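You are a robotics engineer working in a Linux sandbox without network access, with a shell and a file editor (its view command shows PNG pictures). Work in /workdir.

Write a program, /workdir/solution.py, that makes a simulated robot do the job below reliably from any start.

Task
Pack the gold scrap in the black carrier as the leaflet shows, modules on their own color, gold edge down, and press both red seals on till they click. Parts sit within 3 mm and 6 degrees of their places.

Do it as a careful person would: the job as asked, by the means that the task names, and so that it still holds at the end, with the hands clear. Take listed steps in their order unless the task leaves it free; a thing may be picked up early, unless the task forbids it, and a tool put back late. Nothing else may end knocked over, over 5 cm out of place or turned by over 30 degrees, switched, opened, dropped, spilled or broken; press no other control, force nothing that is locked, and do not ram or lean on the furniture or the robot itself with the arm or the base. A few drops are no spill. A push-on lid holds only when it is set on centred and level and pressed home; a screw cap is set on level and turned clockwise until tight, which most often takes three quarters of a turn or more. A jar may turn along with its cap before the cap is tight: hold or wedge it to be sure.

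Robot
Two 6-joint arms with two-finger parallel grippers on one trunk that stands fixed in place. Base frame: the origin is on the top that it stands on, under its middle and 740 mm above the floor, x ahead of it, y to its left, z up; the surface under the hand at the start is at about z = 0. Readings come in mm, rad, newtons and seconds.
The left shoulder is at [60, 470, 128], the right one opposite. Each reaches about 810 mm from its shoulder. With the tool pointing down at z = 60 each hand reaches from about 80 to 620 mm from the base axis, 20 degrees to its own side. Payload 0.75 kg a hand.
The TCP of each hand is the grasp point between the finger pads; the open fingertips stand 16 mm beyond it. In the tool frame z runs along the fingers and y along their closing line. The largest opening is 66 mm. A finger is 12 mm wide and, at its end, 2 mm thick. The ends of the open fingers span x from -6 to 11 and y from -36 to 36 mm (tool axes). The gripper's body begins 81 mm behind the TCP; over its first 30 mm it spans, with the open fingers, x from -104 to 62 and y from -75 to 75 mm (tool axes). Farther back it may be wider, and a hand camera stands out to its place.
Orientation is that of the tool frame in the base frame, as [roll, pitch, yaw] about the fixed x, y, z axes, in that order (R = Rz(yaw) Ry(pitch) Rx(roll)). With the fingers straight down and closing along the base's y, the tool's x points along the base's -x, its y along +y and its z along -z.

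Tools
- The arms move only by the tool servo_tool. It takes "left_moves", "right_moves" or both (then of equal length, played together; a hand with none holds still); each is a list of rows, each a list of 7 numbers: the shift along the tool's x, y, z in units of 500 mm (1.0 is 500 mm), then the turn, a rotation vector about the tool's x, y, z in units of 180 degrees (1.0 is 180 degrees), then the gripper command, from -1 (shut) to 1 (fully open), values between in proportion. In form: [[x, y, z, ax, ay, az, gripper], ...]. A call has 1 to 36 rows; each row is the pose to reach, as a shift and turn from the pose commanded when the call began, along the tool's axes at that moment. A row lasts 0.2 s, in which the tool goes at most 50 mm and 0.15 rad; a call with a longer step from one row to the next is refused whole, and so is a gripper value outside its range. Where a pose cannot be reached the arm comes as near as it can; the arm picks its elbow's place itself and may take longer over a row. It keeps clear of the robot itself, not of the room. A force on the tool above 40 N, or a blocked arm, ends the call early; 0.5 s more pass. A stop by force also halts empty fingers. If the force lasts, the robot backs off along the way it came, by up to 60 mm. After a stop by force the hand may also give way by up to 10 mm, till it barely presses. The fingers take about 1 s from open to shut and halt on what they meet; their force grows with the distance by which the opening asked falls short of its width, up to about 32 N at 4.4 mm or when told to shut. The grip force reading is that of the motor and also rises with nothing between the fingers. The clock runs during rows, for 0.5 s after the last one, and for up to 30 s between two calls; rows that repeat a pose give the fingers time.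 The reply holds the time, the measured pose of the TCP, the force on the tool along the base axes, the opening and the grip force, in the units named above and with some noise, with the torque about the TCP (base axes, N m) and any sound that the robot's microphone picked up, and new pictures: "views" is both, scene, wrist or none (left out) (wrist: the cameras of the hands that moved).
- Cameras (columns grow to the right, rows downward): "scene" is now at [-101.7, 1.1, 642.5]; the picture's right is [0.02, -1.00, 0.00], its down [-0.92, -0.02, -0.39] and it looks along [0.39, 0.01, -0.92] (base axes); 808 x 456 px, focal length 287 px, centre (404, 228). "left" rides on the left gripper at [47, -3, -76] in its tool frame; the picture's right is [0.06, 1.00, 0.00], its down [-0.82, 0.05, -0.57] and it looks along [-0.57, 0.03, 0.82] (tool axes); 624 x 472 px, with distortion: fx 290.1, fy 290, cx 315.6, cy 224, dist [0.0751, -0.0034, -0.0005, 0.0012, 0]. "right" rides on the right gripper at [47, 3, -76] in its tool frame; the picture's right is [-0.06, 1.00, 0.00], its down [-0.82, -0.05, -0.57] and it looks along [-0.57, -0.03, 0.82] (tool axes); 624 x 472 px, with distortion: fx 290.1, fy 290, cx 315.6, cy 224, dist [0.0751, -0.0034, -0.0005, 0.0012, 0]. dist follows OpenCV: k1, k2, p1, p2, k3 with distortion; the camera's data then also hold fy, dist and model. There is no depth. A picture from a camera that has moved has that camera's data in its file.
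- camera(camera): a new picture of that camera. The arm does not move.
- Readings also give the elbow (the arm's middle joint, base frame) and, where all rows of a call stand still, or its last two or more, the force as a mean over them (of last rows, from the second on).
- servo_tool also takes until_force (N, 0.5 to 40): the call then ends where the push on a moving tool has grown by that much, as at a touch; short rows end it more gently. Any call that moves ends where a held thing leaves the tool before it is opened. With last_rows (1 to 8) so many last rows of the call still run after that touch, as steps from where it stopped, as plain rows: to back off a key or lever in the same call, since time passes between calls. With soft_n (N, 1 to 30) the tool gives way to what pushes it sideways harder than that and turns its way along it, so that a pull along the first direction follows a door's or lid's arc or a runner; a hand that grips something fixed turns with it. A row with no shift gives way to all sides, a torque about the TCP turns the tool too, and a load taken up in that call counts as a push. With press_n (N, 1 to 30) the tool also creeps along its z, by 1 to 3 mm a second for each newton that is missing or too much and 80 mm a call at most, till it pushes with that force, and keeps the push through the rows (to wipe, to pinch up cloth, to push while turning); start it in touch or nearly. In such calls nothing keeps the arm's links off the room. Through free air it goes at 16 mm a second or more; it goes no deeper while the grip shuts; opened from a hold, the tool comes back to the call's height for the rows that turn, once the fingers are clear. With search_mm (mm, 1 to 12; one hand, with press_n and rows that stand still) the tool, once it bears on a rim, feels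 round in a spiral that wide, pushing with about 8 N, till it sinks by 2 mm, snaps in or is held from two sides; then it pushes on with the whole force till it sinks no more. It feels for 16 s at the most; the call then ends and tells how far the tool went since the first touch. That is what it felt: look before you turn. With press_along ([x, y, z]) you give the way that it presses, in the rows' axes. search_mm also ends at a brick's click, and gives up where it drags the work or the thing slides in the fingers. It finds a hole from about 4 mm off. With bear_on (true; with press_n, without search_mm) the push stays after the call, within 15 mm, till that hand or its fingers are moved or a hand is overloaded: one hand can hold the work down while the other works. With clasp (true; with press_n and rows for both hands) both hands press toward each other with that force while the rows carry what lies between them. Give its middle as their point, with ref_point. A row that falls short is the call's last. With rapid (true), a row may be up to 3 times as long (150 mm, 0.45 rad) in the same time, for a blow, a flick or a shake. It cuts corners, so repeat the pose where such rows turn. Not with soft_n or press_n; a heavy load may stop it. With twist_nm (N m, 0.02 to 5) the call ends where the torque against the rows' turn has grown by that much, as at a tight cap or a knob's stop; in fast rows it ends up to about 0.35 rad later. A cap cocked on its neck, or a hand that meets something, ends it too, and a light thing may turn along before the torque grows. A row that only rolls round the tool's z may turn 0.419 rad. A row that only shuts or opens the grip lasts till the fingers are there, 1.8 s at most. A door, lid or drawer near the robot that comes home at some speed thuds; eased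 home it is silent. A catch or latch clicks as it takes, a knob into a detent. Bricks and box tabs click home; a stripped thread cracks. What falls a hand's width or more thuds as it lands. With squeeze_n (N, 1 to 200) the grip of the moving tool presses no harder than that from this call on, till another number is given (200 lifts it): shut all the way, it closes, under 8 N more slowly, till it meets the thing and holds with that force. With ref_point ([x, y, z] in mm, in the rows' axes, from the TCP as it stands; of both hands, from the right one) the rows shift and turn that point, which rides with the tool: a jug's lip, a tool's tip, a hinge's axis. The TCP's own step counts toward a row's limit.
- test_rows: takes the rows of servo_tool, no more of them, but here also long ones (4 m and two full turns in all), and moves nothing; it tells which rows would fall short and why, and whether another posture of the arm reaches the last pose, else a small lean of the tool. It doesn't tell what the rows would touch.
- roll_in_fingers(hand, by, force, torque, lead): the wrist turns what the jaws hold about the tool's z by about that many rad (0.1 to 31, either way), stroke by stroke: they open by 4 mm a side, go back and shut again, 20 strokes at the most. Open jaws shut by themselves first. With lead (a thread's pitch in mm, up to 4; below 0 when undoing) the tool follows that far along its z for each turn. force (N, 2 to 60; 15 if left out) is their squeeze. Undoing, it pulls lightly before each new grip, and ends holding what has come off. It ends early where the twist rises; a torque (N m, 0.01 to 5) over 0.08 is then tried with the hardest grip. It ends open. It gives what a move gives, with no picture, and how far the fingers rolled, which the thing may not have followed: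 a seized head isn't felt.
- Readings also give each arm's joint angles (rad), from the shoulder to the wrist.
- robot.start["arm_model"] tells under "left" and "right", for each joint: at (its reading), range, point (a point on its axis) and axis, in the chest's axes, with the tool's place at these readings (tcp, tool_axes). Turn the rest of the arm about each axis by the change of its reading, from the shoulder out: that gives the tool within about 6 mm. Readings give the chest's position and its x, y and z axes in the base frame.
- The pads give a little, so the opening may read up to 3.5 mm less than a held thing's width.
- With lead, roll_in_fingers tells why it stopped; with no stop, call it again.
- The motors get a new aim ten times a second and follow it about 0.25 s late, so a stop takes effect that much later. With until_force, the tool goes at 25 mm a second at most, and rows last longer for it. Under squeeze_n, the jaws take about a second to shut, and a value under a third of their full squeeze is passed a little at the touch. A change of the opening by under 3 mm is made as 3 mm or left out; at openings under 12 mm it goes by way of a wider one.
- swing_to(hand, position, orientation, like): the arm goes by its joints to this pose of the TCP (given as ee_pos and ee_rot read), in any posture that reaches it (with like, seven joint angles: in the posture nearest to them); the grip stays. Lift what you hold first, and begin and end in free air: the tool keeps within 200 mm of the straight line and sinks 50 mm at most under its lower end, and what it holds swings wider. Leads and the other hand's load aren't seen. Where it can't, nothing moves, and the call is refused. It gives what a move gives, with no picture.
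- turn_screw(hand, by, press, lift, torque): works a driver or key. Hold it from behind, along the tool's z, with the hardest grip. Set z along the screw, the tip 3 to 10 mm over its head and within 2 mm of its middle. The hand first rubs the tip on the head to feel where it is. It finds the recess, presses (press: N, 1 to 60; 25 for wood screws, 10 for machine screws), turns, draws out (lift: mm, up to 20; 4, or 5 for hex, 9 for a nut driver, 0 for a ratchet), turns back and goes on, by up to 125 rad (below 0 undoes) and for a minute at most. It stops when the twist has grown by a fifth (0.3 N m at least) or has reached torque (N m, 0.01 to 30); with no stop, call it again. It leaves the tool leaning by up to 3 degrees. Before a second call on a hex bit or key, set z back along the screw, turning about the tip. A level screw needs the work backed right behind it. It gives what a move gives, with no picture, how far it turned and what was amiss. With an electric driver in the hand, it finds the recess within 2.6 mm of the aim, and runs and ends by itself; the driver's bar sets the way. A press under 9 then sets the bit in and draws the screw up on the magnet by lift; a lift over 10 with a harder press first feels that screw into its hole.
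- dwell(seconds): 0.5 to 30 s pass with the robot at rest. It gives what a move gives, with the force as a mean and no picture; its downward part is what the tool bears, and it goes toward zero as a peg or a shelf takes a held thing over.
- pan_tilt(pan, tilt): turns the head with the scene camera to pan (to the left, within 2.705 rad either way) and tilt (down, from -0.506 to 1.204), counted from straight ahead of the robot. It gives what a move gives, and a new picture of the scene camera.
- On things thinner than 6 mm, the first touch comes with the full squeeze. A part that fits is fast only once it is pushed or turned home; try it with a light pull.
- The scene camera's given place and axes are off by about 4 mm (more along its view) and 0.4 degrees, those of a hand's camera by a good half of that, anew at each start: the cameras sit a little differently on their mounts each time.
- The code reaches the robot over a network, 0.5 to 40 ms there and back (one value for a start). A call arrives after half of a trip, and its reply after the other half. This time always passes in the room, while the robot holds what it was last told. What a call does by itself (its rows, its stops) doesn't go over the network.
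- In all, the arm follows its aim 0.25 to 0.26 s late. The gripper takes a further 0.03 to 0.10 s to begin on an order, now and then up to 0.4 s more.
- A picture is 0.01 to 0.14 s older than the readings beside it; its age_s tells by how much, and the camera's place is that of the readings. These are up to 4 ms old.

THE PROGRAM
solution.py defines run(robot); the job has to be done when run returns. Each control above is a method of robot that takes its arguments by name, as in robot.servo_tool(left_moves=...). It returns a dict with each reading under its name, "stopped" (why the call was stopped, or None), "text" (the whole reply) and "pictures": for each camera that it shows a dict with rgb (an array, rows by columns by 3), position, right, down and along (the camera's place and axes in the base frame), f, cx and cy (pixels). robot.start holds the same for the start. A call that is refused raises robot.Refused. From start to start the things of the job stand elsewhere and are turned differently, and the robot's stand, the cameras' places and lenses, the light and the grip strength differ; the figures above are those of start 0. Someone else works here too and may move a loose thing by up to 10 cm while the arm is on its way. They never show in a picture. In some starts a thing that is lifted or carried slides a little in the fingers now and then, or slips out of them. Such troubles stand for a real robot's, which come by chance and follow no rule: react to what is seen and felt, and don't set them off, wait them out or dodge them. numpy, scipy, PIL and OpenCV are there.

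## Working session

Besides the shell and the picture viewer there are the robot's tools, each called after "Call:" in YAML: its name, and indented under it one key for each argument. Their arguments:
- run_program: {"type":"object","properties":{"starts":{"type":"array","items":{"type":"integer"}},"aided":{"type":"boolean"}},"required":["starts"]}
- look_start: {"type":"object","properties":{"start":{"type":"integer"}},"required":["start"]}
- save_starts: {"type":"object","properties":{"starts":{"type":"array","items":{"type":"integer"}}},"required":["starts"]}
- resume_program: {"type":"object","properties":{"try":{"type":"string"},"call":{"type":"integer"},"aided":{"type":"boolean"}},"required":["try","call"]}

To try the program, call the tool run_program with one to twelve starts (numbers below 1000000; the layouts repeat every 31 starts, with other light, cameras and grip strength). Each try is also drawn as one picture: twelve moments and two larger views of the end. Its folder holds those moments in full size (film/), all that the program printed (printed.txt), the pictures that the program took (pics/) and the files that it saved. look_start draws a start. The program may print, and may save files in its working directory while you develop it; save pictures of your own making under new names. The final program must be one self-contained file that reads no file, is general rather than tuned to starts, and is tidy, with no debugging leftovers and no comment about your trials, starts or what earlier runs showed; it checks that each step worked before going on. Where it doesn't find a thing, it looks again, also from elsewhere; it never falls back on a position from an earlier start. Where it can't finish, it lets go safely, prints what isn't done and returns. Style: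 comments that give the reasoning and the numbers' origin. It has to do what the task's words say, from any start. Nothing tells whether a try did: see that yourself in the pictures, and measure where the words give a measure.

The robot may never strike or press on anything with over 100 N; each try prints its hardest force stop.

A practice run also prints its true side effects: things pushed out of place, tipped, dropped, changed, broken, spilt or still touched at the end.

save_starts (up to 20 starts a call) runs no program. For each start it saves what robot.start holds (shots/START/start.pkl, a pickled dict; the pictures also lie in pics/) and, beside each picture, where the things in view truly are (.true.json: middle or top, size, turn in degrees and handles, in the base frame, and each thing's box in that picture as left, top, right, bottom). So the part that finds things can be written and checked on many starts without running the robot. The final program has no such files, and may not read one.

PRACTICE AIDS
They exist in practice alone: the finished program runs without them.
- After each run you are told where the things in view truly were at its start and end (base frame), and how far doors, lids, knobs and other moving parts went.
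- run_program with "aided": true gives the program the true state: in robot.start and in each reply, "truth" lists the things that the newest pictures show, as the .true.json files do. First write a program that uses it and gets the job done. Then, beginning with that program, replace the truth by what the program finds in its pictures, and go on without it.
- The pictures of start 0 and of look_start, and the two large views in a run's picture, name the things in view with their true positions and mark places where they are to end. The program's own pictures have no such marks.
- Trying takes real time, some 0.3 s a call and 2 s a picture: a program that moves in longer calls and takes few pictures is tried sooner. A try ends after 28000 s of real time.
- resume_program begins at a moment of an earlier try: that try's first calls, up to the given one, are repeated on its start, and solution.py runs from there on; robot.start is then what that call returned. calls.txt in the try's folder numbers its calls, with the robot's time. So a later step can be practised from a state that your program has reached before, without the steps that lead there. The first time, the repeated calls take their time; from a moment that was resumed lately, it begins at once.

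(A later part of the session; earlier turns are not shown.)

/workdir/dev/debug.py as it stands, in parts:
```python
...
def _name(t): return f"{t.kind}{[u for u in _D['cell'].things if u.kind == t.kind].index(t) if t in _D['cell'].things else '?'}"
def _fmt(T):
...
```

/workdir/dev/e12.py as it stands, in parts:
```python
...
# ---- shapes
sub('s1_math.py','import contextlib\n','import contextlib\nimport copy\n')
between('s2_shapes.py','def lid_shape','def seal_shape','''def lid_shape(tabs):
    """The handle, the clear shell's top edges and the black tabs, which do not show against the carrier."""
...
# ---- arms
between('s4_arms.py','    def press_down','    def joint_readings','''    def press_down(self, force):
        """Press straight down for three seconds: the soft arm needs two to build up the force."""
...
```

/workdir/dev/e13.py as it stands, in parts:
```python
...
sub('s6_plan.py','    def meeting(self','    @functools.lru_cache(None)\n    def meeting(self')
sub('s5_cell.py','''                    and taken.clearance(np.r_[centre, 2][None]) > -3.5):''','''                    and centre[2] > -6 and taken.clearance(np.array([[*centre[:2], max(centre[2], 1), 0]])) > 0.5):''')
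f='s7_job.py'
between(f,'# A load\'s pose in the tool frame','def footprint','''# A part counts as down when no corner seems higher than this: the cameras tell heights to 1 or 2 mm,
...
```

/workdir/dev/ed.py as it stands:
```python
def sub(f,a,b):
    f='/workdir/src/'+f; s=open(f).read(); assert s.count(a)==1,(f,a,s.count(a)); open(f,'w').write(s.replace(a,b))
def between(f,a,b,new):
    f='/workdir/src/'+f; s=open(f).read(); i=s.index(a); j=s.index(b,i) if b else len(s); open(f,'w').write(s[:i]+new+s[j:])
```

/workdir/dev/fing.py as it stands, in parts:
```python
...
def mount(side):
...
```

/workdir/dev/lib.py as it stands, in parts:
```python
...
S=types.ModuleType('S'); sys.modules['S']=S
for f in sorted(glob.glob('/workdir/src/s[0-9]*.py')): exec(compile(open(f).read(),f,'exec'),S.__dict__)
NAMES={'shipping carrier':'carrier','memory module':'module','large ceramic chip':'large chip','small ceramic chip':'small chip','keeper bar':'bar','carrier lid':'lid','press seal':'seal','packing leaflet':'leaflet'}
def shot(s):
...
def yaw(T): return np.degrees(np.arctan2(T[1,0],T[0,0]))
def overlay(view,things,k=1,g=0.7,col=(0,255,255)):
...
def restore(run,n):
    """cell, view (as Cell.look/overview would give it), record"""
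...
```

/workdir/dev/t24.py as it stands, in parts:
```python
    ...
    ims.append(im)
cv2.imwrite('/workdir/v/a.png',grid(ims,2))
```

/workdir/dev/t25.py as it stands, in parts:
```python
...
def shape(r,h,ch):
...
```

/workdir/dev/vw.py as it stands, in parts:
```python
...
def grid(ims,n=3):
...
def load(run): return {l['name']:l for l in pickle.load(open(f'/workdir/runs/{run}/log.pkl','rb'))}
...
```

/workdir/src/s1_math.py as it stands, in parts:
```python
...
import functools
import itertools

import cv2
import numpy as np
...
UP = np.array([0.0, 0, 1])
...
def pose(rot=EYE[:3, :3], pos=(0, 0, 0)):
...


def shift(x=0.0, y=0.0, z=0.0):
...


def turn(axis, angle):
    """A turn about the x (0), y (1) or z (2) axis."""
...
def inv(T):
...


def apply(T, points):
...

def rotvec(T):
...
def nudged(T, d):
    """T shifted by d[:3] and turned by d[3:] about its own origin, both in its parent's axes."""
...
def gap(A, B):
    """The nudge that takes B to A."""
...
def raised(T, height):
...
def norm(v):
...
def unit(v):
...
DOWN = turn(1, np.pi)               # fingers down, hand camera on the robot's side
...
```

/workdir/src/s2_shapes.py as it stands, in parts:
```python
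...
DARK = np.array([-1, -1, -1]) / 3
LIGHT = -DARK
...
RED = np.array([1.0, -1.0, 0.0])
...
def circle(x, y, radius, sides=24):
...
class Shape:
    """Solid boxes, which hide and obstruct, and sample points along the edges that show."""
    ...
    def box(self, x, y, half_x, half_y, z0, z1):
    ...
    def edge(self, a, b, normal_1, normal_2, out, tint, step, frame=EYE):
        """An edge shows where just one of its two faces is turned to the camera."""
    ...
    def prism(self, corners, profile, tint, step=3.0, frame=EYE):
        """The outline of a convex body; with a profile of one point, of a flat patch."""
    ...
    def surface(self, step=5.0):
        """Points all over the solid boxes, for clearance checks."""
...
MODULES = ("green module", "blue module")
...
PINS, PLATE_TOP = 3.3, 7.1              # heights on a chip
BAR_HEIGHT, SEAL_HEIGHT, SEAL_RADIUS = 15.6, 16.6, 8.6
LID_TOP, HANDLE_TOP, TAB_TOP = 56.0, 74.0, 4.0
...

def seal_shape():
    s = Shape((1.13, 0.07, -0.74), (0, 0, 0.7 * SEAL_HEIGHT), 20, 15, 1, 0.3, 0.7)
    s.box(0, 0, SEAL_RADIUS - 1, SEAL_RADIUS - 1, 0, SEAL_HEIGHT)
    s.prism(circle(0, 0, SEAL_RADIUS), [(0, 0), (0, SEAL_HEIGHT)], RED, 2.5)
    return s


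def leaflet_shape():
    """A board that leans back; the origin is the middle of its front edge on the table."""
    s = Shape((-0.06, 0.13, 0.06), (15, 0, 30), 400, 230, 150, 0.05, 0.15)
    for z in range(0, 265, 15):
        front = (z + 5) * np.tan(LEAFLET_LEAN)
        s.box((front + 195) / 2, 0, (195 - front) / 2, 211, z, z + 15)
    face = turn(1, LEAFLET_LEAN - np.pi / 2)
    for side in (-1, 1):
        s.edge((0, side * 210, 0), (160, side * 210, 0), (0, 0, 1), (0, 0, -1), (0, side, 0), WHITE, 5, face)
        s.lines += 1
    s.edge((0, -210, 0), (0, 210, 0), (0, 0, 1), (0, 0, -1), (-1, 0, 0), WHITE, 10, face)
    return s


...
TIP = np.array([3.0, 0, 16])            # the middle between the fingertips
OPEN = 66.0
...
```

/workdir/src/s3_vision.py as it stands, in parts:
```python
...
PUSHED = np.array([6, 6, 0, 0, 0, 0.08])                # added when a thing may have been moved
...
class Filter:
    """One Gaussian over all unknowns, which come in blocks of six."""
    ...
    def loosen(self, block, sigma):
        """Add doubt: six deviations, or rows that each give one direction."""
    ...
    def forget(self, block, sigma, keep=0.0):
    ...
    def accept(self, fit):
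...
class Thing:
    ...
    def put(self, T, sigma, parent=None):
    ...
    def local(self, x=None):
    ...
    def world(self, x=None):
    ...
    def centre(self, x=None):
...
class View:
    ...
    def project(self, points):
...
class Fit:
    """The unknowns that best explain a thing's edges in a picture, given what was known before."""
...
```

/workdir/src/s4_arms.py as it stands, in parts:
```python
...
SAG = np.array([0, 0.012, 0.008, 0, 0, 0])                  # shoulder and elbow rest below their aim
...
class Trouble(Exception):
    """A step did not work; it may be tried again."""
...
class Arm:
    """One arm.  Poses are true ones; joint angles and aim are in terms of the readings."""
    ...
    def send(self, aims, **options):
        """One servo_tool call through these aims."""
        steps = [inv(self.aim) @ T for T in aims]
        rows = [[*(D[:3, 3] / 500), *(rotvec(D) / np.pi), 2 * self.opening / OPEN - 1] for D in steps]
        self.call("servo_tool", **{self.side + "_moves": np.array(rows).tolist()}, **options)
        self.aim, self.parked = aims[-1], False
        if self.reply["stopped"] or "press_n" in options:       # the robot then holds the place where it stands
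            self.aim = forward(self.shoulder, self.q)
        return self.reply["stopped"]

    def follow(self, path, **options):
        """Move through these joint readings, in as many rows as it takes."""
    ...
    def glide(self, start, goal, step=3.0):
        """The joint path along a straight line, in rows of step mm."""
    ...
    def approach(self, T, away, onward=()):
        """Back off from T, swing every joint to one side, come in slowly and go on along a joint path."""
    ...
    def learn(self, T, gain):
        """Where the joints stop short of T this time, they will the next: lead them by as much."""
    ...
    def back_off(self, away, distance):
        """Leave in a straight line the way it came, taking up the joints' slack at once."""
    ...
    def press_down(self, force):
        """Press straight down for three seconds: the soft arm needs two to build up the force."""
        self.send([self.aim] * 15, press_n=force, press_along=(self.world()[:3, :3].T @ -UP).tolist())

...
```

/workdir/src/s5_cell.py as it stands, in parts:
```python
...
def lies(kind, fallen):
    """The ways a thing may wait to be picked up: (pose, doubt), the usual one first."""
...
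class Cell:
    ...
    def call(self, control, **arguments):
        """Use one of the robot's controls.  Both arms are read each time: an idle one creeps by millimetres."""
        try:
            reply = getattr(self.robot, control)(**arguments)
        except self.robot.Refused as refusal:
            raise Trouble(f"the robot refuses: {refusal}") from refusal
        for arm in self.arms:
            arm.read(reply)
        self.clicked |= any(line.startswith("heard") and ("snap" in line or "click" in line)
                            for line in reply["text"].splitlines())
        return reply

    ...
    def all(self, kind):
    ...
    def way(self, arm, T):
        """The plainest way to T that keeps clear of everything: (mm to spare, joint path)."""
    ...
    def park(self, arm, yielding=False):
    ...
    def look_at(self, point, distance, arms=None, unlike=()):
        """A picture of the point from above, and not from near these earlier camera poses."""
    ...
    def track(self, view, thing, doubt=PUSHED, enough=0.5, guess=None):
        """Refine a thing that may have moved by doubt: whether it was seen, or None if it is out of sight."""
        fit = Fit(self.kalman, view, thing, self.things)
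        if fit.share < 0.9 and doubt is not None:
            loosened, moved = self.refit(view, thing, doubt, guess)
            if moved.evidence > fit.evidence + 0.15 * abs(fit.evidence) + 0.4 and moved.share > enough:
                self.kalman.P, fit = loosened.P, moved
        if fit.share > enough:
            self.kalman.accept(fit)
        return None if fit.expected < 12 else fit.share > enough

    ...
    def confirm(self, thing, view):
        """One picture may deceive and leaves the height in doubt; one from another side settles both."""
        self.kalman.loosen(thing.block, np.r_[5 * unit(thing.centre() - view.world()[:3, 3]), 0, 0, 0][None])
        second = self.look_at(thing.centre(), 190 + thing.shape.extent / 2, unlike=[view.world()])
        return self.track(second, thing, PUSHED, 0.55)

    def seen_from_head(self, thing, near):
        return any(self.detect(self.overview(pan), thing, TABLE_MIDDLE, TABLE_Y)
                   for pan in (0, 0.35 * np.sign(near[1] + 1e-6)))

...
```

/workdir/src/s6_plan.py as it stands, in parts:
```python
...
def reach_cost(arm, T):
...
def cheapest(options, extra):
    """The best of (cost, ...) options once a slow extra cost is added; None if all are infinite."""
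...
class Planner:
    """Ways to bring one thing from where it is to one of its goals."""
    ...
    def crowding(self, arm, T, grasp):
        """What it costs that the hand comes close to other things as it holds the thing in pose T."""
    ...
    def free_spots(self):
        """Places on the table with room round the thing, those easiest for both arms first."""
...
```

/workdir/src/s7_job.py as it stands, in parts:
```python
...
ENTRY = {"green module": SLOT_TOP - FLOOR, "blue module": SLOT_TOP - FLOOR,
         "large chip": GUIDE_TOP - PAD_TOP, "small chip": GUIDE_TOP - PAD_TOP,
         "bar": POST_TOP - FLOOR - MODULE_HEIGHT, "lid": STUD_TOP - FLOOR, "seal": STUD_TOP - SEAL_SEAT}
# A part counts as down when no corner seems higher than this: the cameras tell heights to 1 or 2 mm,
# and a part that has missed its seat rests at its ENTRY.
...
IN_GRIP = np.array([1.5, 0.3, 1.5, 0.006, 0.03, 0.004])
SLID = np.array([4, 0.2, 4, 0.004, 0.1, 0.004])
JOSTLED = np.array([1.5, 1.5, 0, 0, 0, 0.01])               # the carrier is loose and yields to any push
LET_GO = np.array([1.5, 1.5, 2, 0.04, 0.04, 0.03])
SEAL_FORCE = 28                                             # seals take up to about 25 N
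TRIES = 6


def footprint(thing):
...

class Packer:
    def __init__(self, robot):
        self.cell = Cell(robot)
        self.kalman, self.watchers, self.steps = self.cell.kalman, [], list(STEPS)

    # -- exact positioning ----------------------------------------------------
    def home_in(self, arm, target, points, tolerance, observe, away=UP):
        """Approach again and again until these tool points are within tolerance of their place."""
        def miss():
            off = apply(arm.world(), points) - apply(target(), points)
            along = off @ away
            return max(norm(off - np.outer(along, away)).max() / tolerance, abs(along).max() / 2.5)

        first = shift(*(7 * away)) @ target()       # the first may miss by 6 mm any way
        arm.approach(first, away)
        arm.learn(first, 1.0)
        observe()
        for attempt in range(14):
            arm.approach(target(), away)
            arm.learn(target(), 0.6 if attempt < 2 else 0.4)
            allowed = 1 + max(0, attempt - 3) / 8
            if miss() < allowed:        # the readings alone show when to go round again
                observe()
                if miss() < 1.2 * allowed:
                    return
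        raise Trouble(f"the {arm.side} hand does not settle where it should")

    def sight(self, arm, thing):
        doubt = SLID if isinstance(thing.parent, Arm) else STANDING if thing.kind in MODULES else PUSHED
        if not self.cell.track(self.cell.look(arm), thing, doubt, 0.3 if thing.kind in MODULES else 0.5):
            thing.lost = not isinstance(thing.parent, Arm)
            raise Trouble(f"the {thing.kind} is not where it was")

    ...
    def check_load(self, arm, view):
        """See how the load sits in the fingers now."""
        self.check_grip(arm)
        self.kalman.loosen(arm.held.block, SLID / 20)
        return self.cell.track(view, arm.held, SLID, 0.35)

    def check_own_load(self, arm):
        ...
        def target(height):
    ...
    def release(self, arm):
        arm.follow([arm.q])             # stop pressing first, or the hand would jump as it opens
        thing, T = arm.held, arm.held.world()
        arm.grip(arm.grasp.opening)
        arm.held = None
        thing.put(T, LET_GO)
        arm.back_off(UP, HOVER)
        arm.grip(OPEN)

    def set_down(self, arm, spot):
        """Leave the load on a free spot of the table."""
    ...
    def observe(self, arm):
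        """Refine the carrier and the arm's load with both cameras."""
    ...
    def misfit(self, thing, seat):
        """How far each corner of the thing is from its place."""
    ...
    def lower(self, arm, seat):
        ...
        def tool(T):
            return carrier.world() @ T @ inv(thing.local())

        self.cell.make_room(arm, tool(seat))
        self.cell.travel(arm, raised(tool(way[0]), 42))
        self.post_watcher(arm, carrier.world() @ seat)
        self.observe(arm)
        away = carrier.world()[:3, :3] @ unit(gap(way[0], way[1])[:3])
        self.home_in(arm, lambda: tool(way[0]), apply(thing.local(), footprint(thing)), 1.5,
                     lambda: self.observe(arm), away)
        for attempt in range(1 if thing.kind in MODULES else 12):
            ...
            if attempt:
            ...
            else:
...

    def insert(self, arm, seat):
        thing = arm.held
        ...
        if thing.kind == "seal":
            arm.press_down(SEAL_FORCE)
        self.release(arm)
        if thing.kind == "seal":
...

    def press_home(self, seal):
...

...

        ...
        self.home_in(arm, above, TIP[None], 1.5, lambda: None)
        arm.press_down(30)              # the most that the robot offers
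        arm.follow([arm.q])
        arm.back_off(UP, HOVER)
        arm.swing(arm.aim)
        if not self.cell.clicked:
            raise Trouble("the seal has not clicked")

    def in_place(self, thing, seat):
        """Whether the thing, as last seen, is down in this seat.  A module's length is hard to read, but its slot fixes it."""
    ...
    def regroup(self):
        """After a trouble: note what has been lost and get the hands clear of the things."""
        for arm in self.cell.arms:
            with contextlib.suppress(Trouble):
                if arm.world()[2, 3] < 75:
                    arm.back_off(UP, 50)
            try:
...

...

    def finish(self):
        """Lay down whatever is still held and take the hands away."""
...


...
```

```bash
cd /workdir; cp -r src src_018; cd dev; cat > e14.py <<'E'
from ed import *
sub('s2_shapes.py',"BAR_HEIGHT, SEAL_HEIGHT, SEAL_RADIUS = 15.6, 16.6, 8.6","BAR_HEIGHT, SEAL_HEIGHT, SEAL_RADIUS = 15.6, 17.0, 8.85")
between('s2_shapes.py',"def seal_shape():","def leaflet_shape",'''def seal_shape():
    """A cap as high as it is wide: only a groove under its top and the hole in its base tell which way it lies."""
    s = Shape((1.13, 0.07, -0.74), (0, 0, 0.7 * SEAL_HEIGHT), 20, 15, 1, 0.3, 0.7)
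    s.box(0, 0, SEAL_RADIUS - 1, SEAL_RADIUS - 1, 0, SEAL_HEIGHT)
    rim = circle(0, 0, SEAL_RADIUS)
    s.prism(rim, [(0, 0), (0, SEAL_HEIGHT - 0.7), (0.7, SEAL_HEIGHT)], RED, 2.5)
    for a, b in zip(rim, np.roll(rim, -1, 0)):
        s.edge(np.r_[a, 12.9], np.r_[b, 12.9], np.r_[unit(a + b), 0], (0, 0, 0), UP, LIGHT, 2.5)
    s.lines += 1
    hole = circle(0, 0, 4.4, 12)
    for a, b in zip(hole, np.roll(hole, -1, 0)):
        s.edge(np.r_[a, 0], np.r_[b, 0], -UP, (0, 0, 0), np.r_[a + b, 0], DARK, 2.5)
    return s


''')
E
python3 e14.py; cat > t26.py <<'E'
# seal orientation hypotheses in saved pictures
from lib import *
ims=[]
for n in map(int,sys.argv[2:]):
    c,v,d=restore(sys.argv[1],n)
    t=[t for t in c.things if t.kind=='seal' and not t.packed][0]
    o=min((o for o in d['truth'] if o['name']=='press seal'),key=lambda o:S.norm(t.centre()-o['centre']))
    if t.parent is None:
        ctr=t.centre() if S.norm(t.centre()-o['centre'])<8 else np.array(o['centre'])+[0.5,0.5,0]
        res=[]
        for i,(lie,doubt) in enumerate(S.lies('seal',True)):
            T=S.shift(*ctr)@S.pose(lie[:3,:3])@S.shift(z=-8.5); k=S.Filter(c.kalman); k.forget(t.block,np.array([3,3,2,.02,.02,.15])); t.base=T
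            f=S.Fit(k,v,t,c.things); res.append((f.evidence,f.hits,f.expected,S.rotvec(S.EYE)[0],t.world(f.x)))
        print(n,o['yaw'],o['tilt'],' '.join(f"{yaw(r[4]):.0f}:{r[0]:.1f}({r[1]}/{r[2]})" for r in sorted(res,key=lambda r:-r[0])[:7]))
        t.put(max(res,key=lambda r:r[0])[4],S.FIXED)
    else:
        L=t.local(); res=[]
        for a in range(-180,180,15):
            P=S.shift(*(S.TIP-[0,0,2])); T=P@S.turn(1,a*S.DEG)@S.inv(P)@S.inv(d['arm'].grasp.T); k=S.Filter(c.kalman); k.forget(t.block,np.array([3,.3,3,.004,.12,.004])); t.base=T
            f=S.Fit(k,v,t,c.things); res.append((f.evidence,f.hits,f.expected,a,t.world(f.x),t.local(f.x)))
        print(n,o['yaw'],o['tilt'],' '.join(f"{r[3]}>{np.degrees(np.arccos(r[4][2,2])):.0f}:{r[0]:.1f}({r[1]}/{r[2]})" for r in sorted(res,key=lambda r:-r[0])[:7]))
        t.put(max(res,key=lambda r:r[0])[5],S.FIXED,d['arm'])
    u=v.project(S.apply(S.inv(v.world()),t.centre())); k=4; im=overlay(v,[t],k); ims.append(cv2.getRectSubPix(im,(280,280),tuple(u*k)))
cv2.imwrite('/workdir/v/a.png',grid(ims,4))
E
python3 t26.py 018_start8 161 162 163 164 165 168 169 170 171 172 174 175
```

```text
161 -25.0 0 -30>2:2.9(21/23) 0>0:2.8(22/23) -15>1:2.8(24/25) 30>12:2.8(24/24) 45>12:2.8(25/25) 15>11:2.7(29/29) 150>178:2.4(20/36)
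162 -23.0 16 0>14:2.7(19/21) -30>21:2.6(21/24) -15>14:2.6(18/21) -45>36:2.4(20/27) 150>167:2.2(17/35) 165>171:2.1(16/33) 135>158:2.1(17/37)
163 -8.0 43 -30>43:3.0(23/25) -45>43:3.0(23/25) -60>43:3.0(23/25) -75>43:3.0(23/25) -15>25:2.2(17/24) 150>147:2.0(19/37) 135>146:2.0(19/37)
164 2.0 68 -90>68:3.5(23/23) -75>68:3.5(23/23) -60>68:3.5(23/23) -45>68:3.5(22/22) 120>114:2.4(23/36) 105>114:2.4(23/36) 45>51:1.4(7/17)
165 27.0 134 45>57:3.3(24/24) 30>57:3.3(24/24) 60>58:3.3(24/24) -165>136:2.9(30/42) -150>135:2.9(30/42) -135>135:2.8(28/41) -120>134:2.7(27/41)
168 -68.0 90 111:3.0(25/26) 112:3.0(25/26) 110:2.9(24/25) -68:2.7(22/36) -69:2.7(23/38) -70:2.7(24/39) -158:1.8(25/37)
169 -68.0 90 111:3.0(22/22) -70:2.6(19/34) -68:2.6(18/30) 108:2.3(19/19) 19:1.7(24/35) -165:1.6(20/30) -148:0.8(14/32)
170 -68.0 90 111:2.6(44/58) 113:2.6(44/58) 112:2.6(43/58) -69:2.5(36/48) -67:2.5(38/50) -66:2.5(38/49) -158:2.4(29/41)
171 -68.0 90 -66:2.5(39/50) 115:2.5(42/57) 111:2.5(43/58) -69:2.5(38/50) 113:2.5(42/58) -157:2.4(29/41) -155:2.4(27/39)
172 -68.0 90 112:3.1(27/28) 111:3.0(26/27) 110:3.0(26/27) -69:2.7(25/40) -70:2.7(26/42) -68:2.7(24/39) -156:1.3(21/35)
174 -68.0 90 111:2.6(46/61) 115:2.6(46/61) 113:2.5(45/61) -157:2.4(30/41) -68:2.4(37/49) -67:2.4(37/49) -158:2.3(28/41)
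175 -68.0 90 112:2.3(41/42) 113:2.3(41/42) 114:2.3(41/42) -67:1.7(30/42) -66:1.7(30/42) 22:1.6(29/46) 26:1.5(25/46)
```

View /workdir/v/a.png

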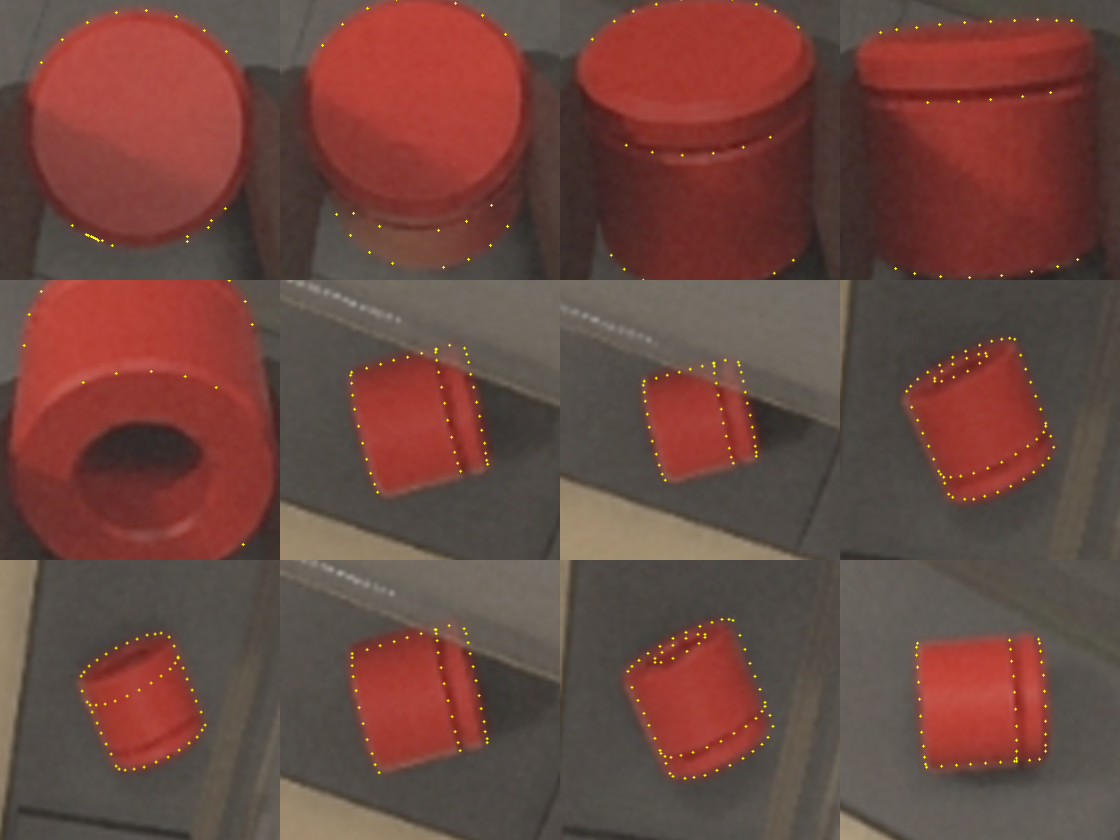

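```bash
cd /workdir/dev; cat > e15.py <<'E'
from ed import *
between('s2_shapes.py',"    s.lines += 1\n    hole = circle","    return s\n\n\ndef leaflet_shape","")
sub('s2_shapes.py',"only a groove under its top and the hole in its base tell which way it lies.","only the groove under its top tells which way it lies.")
sub('s1_math.py',"import itertools\n","import itertools\nimport re\n")
# sounds, leaning
sub('s5_cell.py','''        self.clicked |= any(line.startswith("heard") and ("snap" in line or "click" in line)
                            for line in reply["text"].splitlines())
''','''        for sound in re.findall("snap|click|pop", " ".join(re.findall("heard.*", reply["text"]))):
            self.clicked = sound != "pop"       # a seal pops as it is pulled off
''')
sub('s4_arms.py','''        return self.reply["stopped"]

''','''        return self.reply["stopped"] or "".join(re.findall(".* leant on .*", self.reply["text"]))

''')
sub('s4_arms.py','''        """One servo_tool call through these aims."""''','''        """One servo_tool call through these aims; returns what was amiss, if anything."""''')
sub('s4_arms.py','''        """Press straight down for three seconds: the soft arm needs two to build up the force."""
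        self.send([self.aim] * 15,''','''        """Press straight down for 2.4 s: the soft arm needs two to build up the force."""
        self.send([self.aim] * 12,''')
# an unmoved thing needs less proof
sub('s5_cell.py','''        fit = Fit(self.kalman, view, thing, self.things)
        if fit.share < 0.9 and doubt is not None:''','''        fit = Fit(self.kalman, view, thing, self.things)
        seen = fit.share > min(enough, 0.45)    # shadows swallow edges, and chance does not put them where expected
        if fit.share < 0.9 and doubt is not None:''')
sub('s5_cell.py','''                self.kalman.P, fit = loosened.P, moved
        if fit.share > enough:
            self.kalman.accept(fit)
        return None if fit.expected < 12 else fit.share > enough''','''                self.kalman.P, fit, seen = loosened.P, moved, True
        if seen:
            self.kalman.accept(fit)
        return None if fit.expected < 12 else seen''')
sub('s7_job.py','''SLID = np.array([4, 0.2, 4, 0.004, 0.1, 0.004])
''','''SLID = np.array([4, 0.2, 4, 0.004, 0.02, 0.004])
''')
sub('s7_job.py','''SEAL_FORCE = 28                                             # seals take up to about 25 N
TRIES = 6
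''','''# Seals take 5 to about 25 N.  The joints' friction adds to the force, and at 40 N the robot backs off.
SEAL_FORCES = (13, 20, 27)
TRIES = 8
''')
sub('s7_job.py','''class Packer:
''','''def slid(load):
    """The doubt in a load's pose once it has touched something.  A round seal pivots most easily."""
    axis = EYE[1, :3] * (0.35 if load.kind == "seal" else 0.1)
    return np.vstack([np.diag(SLID), np.r_[np.cross(axis, load.local()[:3, 3] - TIP), axis]])


class Packer:
''')
sub('s7_job.py',"doubt = SLID if isinstance","doubt = slid(thing) if isinstance")
sub('s7_job.py','''        self.kalman.loosen(arm.held.block, SLID / 20)
        return self.cell.track(view, arm.held, SLID, 0.35)
''','''        self.kalman.loosen(arm.held.block, slid(arm.held) / 20)
        self.cell.track(view, arm.held, slid(arm.held), 0.35)
        arm.grasp.T = inv(arm.held.local())
''')
sub('s7_job.py','''            allowed = 1 + max(0, attempt - 3) / 8
''','''            if attempt and norm(gap(arm.world(), target())[:3]) > 10:
                break                   # something is in the way
            allowed = 1 + max(0, attempt - 3) / 8
''')
sub('s7_job.py','''        arm.follow([arm.q])             # stop pressing first, or the hand would jump as it opens
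        thing, T = arm.held, arm.held.world()
''','''        if not self.cell.clicked:
            arm.follow([arm.q])         # stop pressing first, or the hand would jump as it opens
        thing, T = arm.held, arm.held.world()
''')
between('s7_job.py','''        self.home_in(arm, lambda: tool(way[0]), apply(thing.local(), footprint(thing)), 1.5,''','''    def insert(self''','''        fickle = thing.kind in (*MODULES, "seal")       # these pivot in the fingers when they miss
        self.home_in(arm, lambda: tool(way[0]), apply(thing.local(), footprint(thing)), 1.1 if fickle else 1.5,
                     lambda: self.observe(arm), away)

        def descend(a, b, anew):
            down = arm.glide(tool(a), tool(b))
            if anew:
                arm.approach(tool(a), away, down)
            else:
                arm.follow(down)
            self.kalman.loosen(carrier.block, JOSTLED)
            self.observe(arm)
            heights = self.misfit(thing, seat)[:, 2]
            return (heights.max() if b is way[-1] else heights.min()) < GUIDED[thing.kind] or self.cell.clicked

        for attempt in range(1 if fickle else 12):
            if all(descend(a, b, attempt > 0) for a, b in zip(way, way[1:])):
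                return
            miss = gap(carrier.world() @ seat, thing.world()) * [1, 1, 0, 0, 0, 1]
            if not fickle:
                arm.learn(nudged(thing.world(), miss) @ inv(thing.local()), 0.5)
            arm.back_off(UP, 30)
        raise Trouble(f"the {thing.kind} does not go down into its place")

    def press(self, arm):
        """Press on a seal, no harder than it takes to make it click."""
        for force in SEAL_FORCES:
            if not self.cell.clicked:
                arm.press_down(force)

''')
sub('s7_job.py',"            arm.press_down(SEAL_FORCE)\n","            self.press(arm)\n")
sub('s7_job.py','''        arm.press_down(30)              # the most that the robot offers
''','''        self.press(arm)
        if not self.cell.clicked:
            arm.press_down(30)          # the most that the robot offers
''')
sub('s7_job.py','''# A part counts as down when''','''# Below this height a part is in its guides, and drops the rest of the way when it is let go.
GUIDED = {kind: (0.75 if kind in MODULES else 0.6) * height for kind, height in ENTRY.items()}
# A part counts as down when''')
between('s7_job.py','''    def finish(self):''','''        for arm in self.cell.arms:
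            with contextlib.suppress(Trouble):
                self.cell.park(arm)''','''    def lay_down(self, arm):
        """Get rid of a load: back where it came from, else upright on the table, else just as it hangs."""
        thing, planner = arm.held, Planner(self.cell, arm.held)
        hanging = pose((DOWN @ thing.local())[:3, :3])
        hanging = shift(*-apply(hanging, thing.shape.boxes[0, :3])) @ hanging
        hanging = raised(hanging, -apply(hanging, thing.shape.surface())[:, 2].min())
        options = [(0, thing.taken_from)] + [(cost, spot @ turn(2, half) @ lie) for spot in planner.free_spots()[:30]
                                             for cost, lie in ((10, EYE), (20, hanging)) for half in (0, np.pi)]
        best = cheapest(options, lambda T: reach_cost(arm, T @ arm.grasp.T) + planner.crowding(arm, T, arm.grasp))
        if best:
            self.set_down(arm, best[1])

    def finish(self):
        """Lay down whatever is still held and take the hands away."""
        for arm in self.cell.arms:
            with contextlib.suppress(Trouble):
                if arm.held:
                    self.lay_down(arm)
''')
sub('s7_job.py','''        for arm in self.cell.arms:
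            with contextlib.suppress(Trouble):
                if arm.world()[2, 3] < 75:''','''        for arm in self.cell.arms:
            arm.lead = -SAG
            with contextlib.suppress(Trouble):
                if arm.world()[2, 3] < 75:''')
E
python3 e15.py; cd ..; ./build.sh; grep -n "clicked" src/*.py
```

```text
2021 solution.py
src/s5_cell.py:30:        self.things, self.carrier, self.clicked = [], None, False
src/s5_cell.py:48:            self.clicked = sound != "pop"       # a seal pops as it is pulled off
src/s7_job.py:130:        if not self.cell.clicked:
src/s7_job.py:249:            return (heights.max() if b is way[-1] else heights.min()) < GUIDED[thing.kind] or self.cell.clicked
src/s7_job.py:263:            if not self.cell.clicked:
src/s7_job.py:279:        """Press a seal that sits on its stud, but has not clicked, with shut fingertips."""
src/s7_job.py:294:        if not self.cell.clicked:
src/s7_job.py:299:        if not self.cell.clicked:
src/s7_job.py:300:            raise Trouble("the seal has not clicked")
src/s7_job.py:366:        if self.in_place(thing, seat) or thing.kind == "seal" and cell.clicked:
src/s7_job.py:378:        if thing.kind == "seal" and not cell.clicked:
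src/s7_job.py:419:            cell.clicked = False
```

```bash
cd /workdir/dev; cat > e16.py <<'E'
from ed import *
sub('s7_job.py','''            return (heights.max() if b is way[-1] else heights.min()) < GUIDED[thing.kind] or self.cell.clicked
''','''            height = heights.max() if b is way[-1] else heights.min()
            return height < GUIDED[thing.kind] or thing.kind == "seal" and self.cell.clicked
''')
between('s5_cell.py',"        self.kalman.loosen(thing.block, np.r_[5 * unit","    def seen_from_head",'''        ray = unit(thing.centre() - view.world()[:3, 3])
        self.kalman.loosen(thing.block, np.r_[(15 if thing.lost else 5) * ray, 0, 0, 0][None])
        second = self.look_at(thing.centre(), 190 + thing.shape.extent / 2, unlike=[view.world()])
        return self.track(second, thing, PUSHED, 0.55) and apply(thing.world(), thing.shape.surface())[:, 2].min() > -5

''')
E
python3 e16.py; cat > drop.py <<'E'
# ---- dev: drop things on purpose, to practise the recovery
_PH = dict(phase=None, plan={}, rng=None)
_CHANCE = {'green module': 0.8, 'blue module': 0.8, 'large chip': 0.3, 'small chip': 0.3, 'bar': 0.4, 'lid': 0.0, 'seal': 0.3}
def _phase(cls, name, phase):
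    f = getattr(cls, name)
    def g(s, *a, **k):
        old = _PH['phase']; _PH['phase'] = phase
        try: return f(s, *a, **k)
        finally: _PH['phase'] = old
    setattr(cls, name, g)
_phase(Packer, 'pick', 'lift'); _phase(Cell, 'travel', 'carry'); _phase(Packer, 'home_in', 'hover')
_send = Arm.send
def _dsend(arm, aims, **o):
    t = arm.held
    if _PH['rng'] is None: _PH['rng'] = np.random.default_rng(int(abs(_D['cell'].arms[0].mount[:3, 3].sum() * 1e3 + _D['cell'].robot.start['left_ee_pos'][0] * 1e4)))
    R = _PH['rng']
    if t is not None and id(t) not in _PH['plan']: _PH['plan'][id(t)] = R.choice(['lift', 'carry', 'carry', 'hover']) if R.random() < _CHANCE[t.kind] else None
    if t is None or _PH['plan'][id(t)] != _PH['phase'] or _PH['phase'] is None or len(aims) < 5 or arm.opening > 0: return _send(arm, aims, **o)
    _PH['plan'][id(t)] = None; k = int(R.integers(2, len(aims))); aims = (list(aims) + [aims[-1]] * 3)[:k + 3]
    steps = [inv(arm.aim) @ T for T in aims]; wide = arm.width + 9
    rows = [[*(D[:3, 3] / 500), *(rotvec(D) / np.pi), -1 if i < k else min(1, 2 * wide / OPEN - 1)] for i, D in enumerate(steps)]
    arm.call("servo_tool", **{arm.side + "_moves": np.array(rows).tolist()}); arm.aim = aims[-1]; arm.parked = False
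    _send(arm, [arm.aim] * 1); _send(arm, [arm.aim] * 1)
    L('DROP', _name(t), _PH['phase'], k, _fmt(t.world()), arm.width)
    return 'dropped on purpose'
Arm.send = _dsend
_persist = Packer.persist
def _dpersist(s, step, *a):
    try: return _persist(s, step, *a)
    except Trouble:
        if step.__name__ != 'g' or len(a) != 2: raise
        L('GAVE UP', _name(a[0])); print('GAVE UP', a[0].kind); a[0].packed = True; s.finish()
        if any(x.held for x in s.cell.arms): raise
Packer.persist = _dpersist
E
cd ..; ./build.sh dev/drop.py
```

```text
2057 solution.py
```

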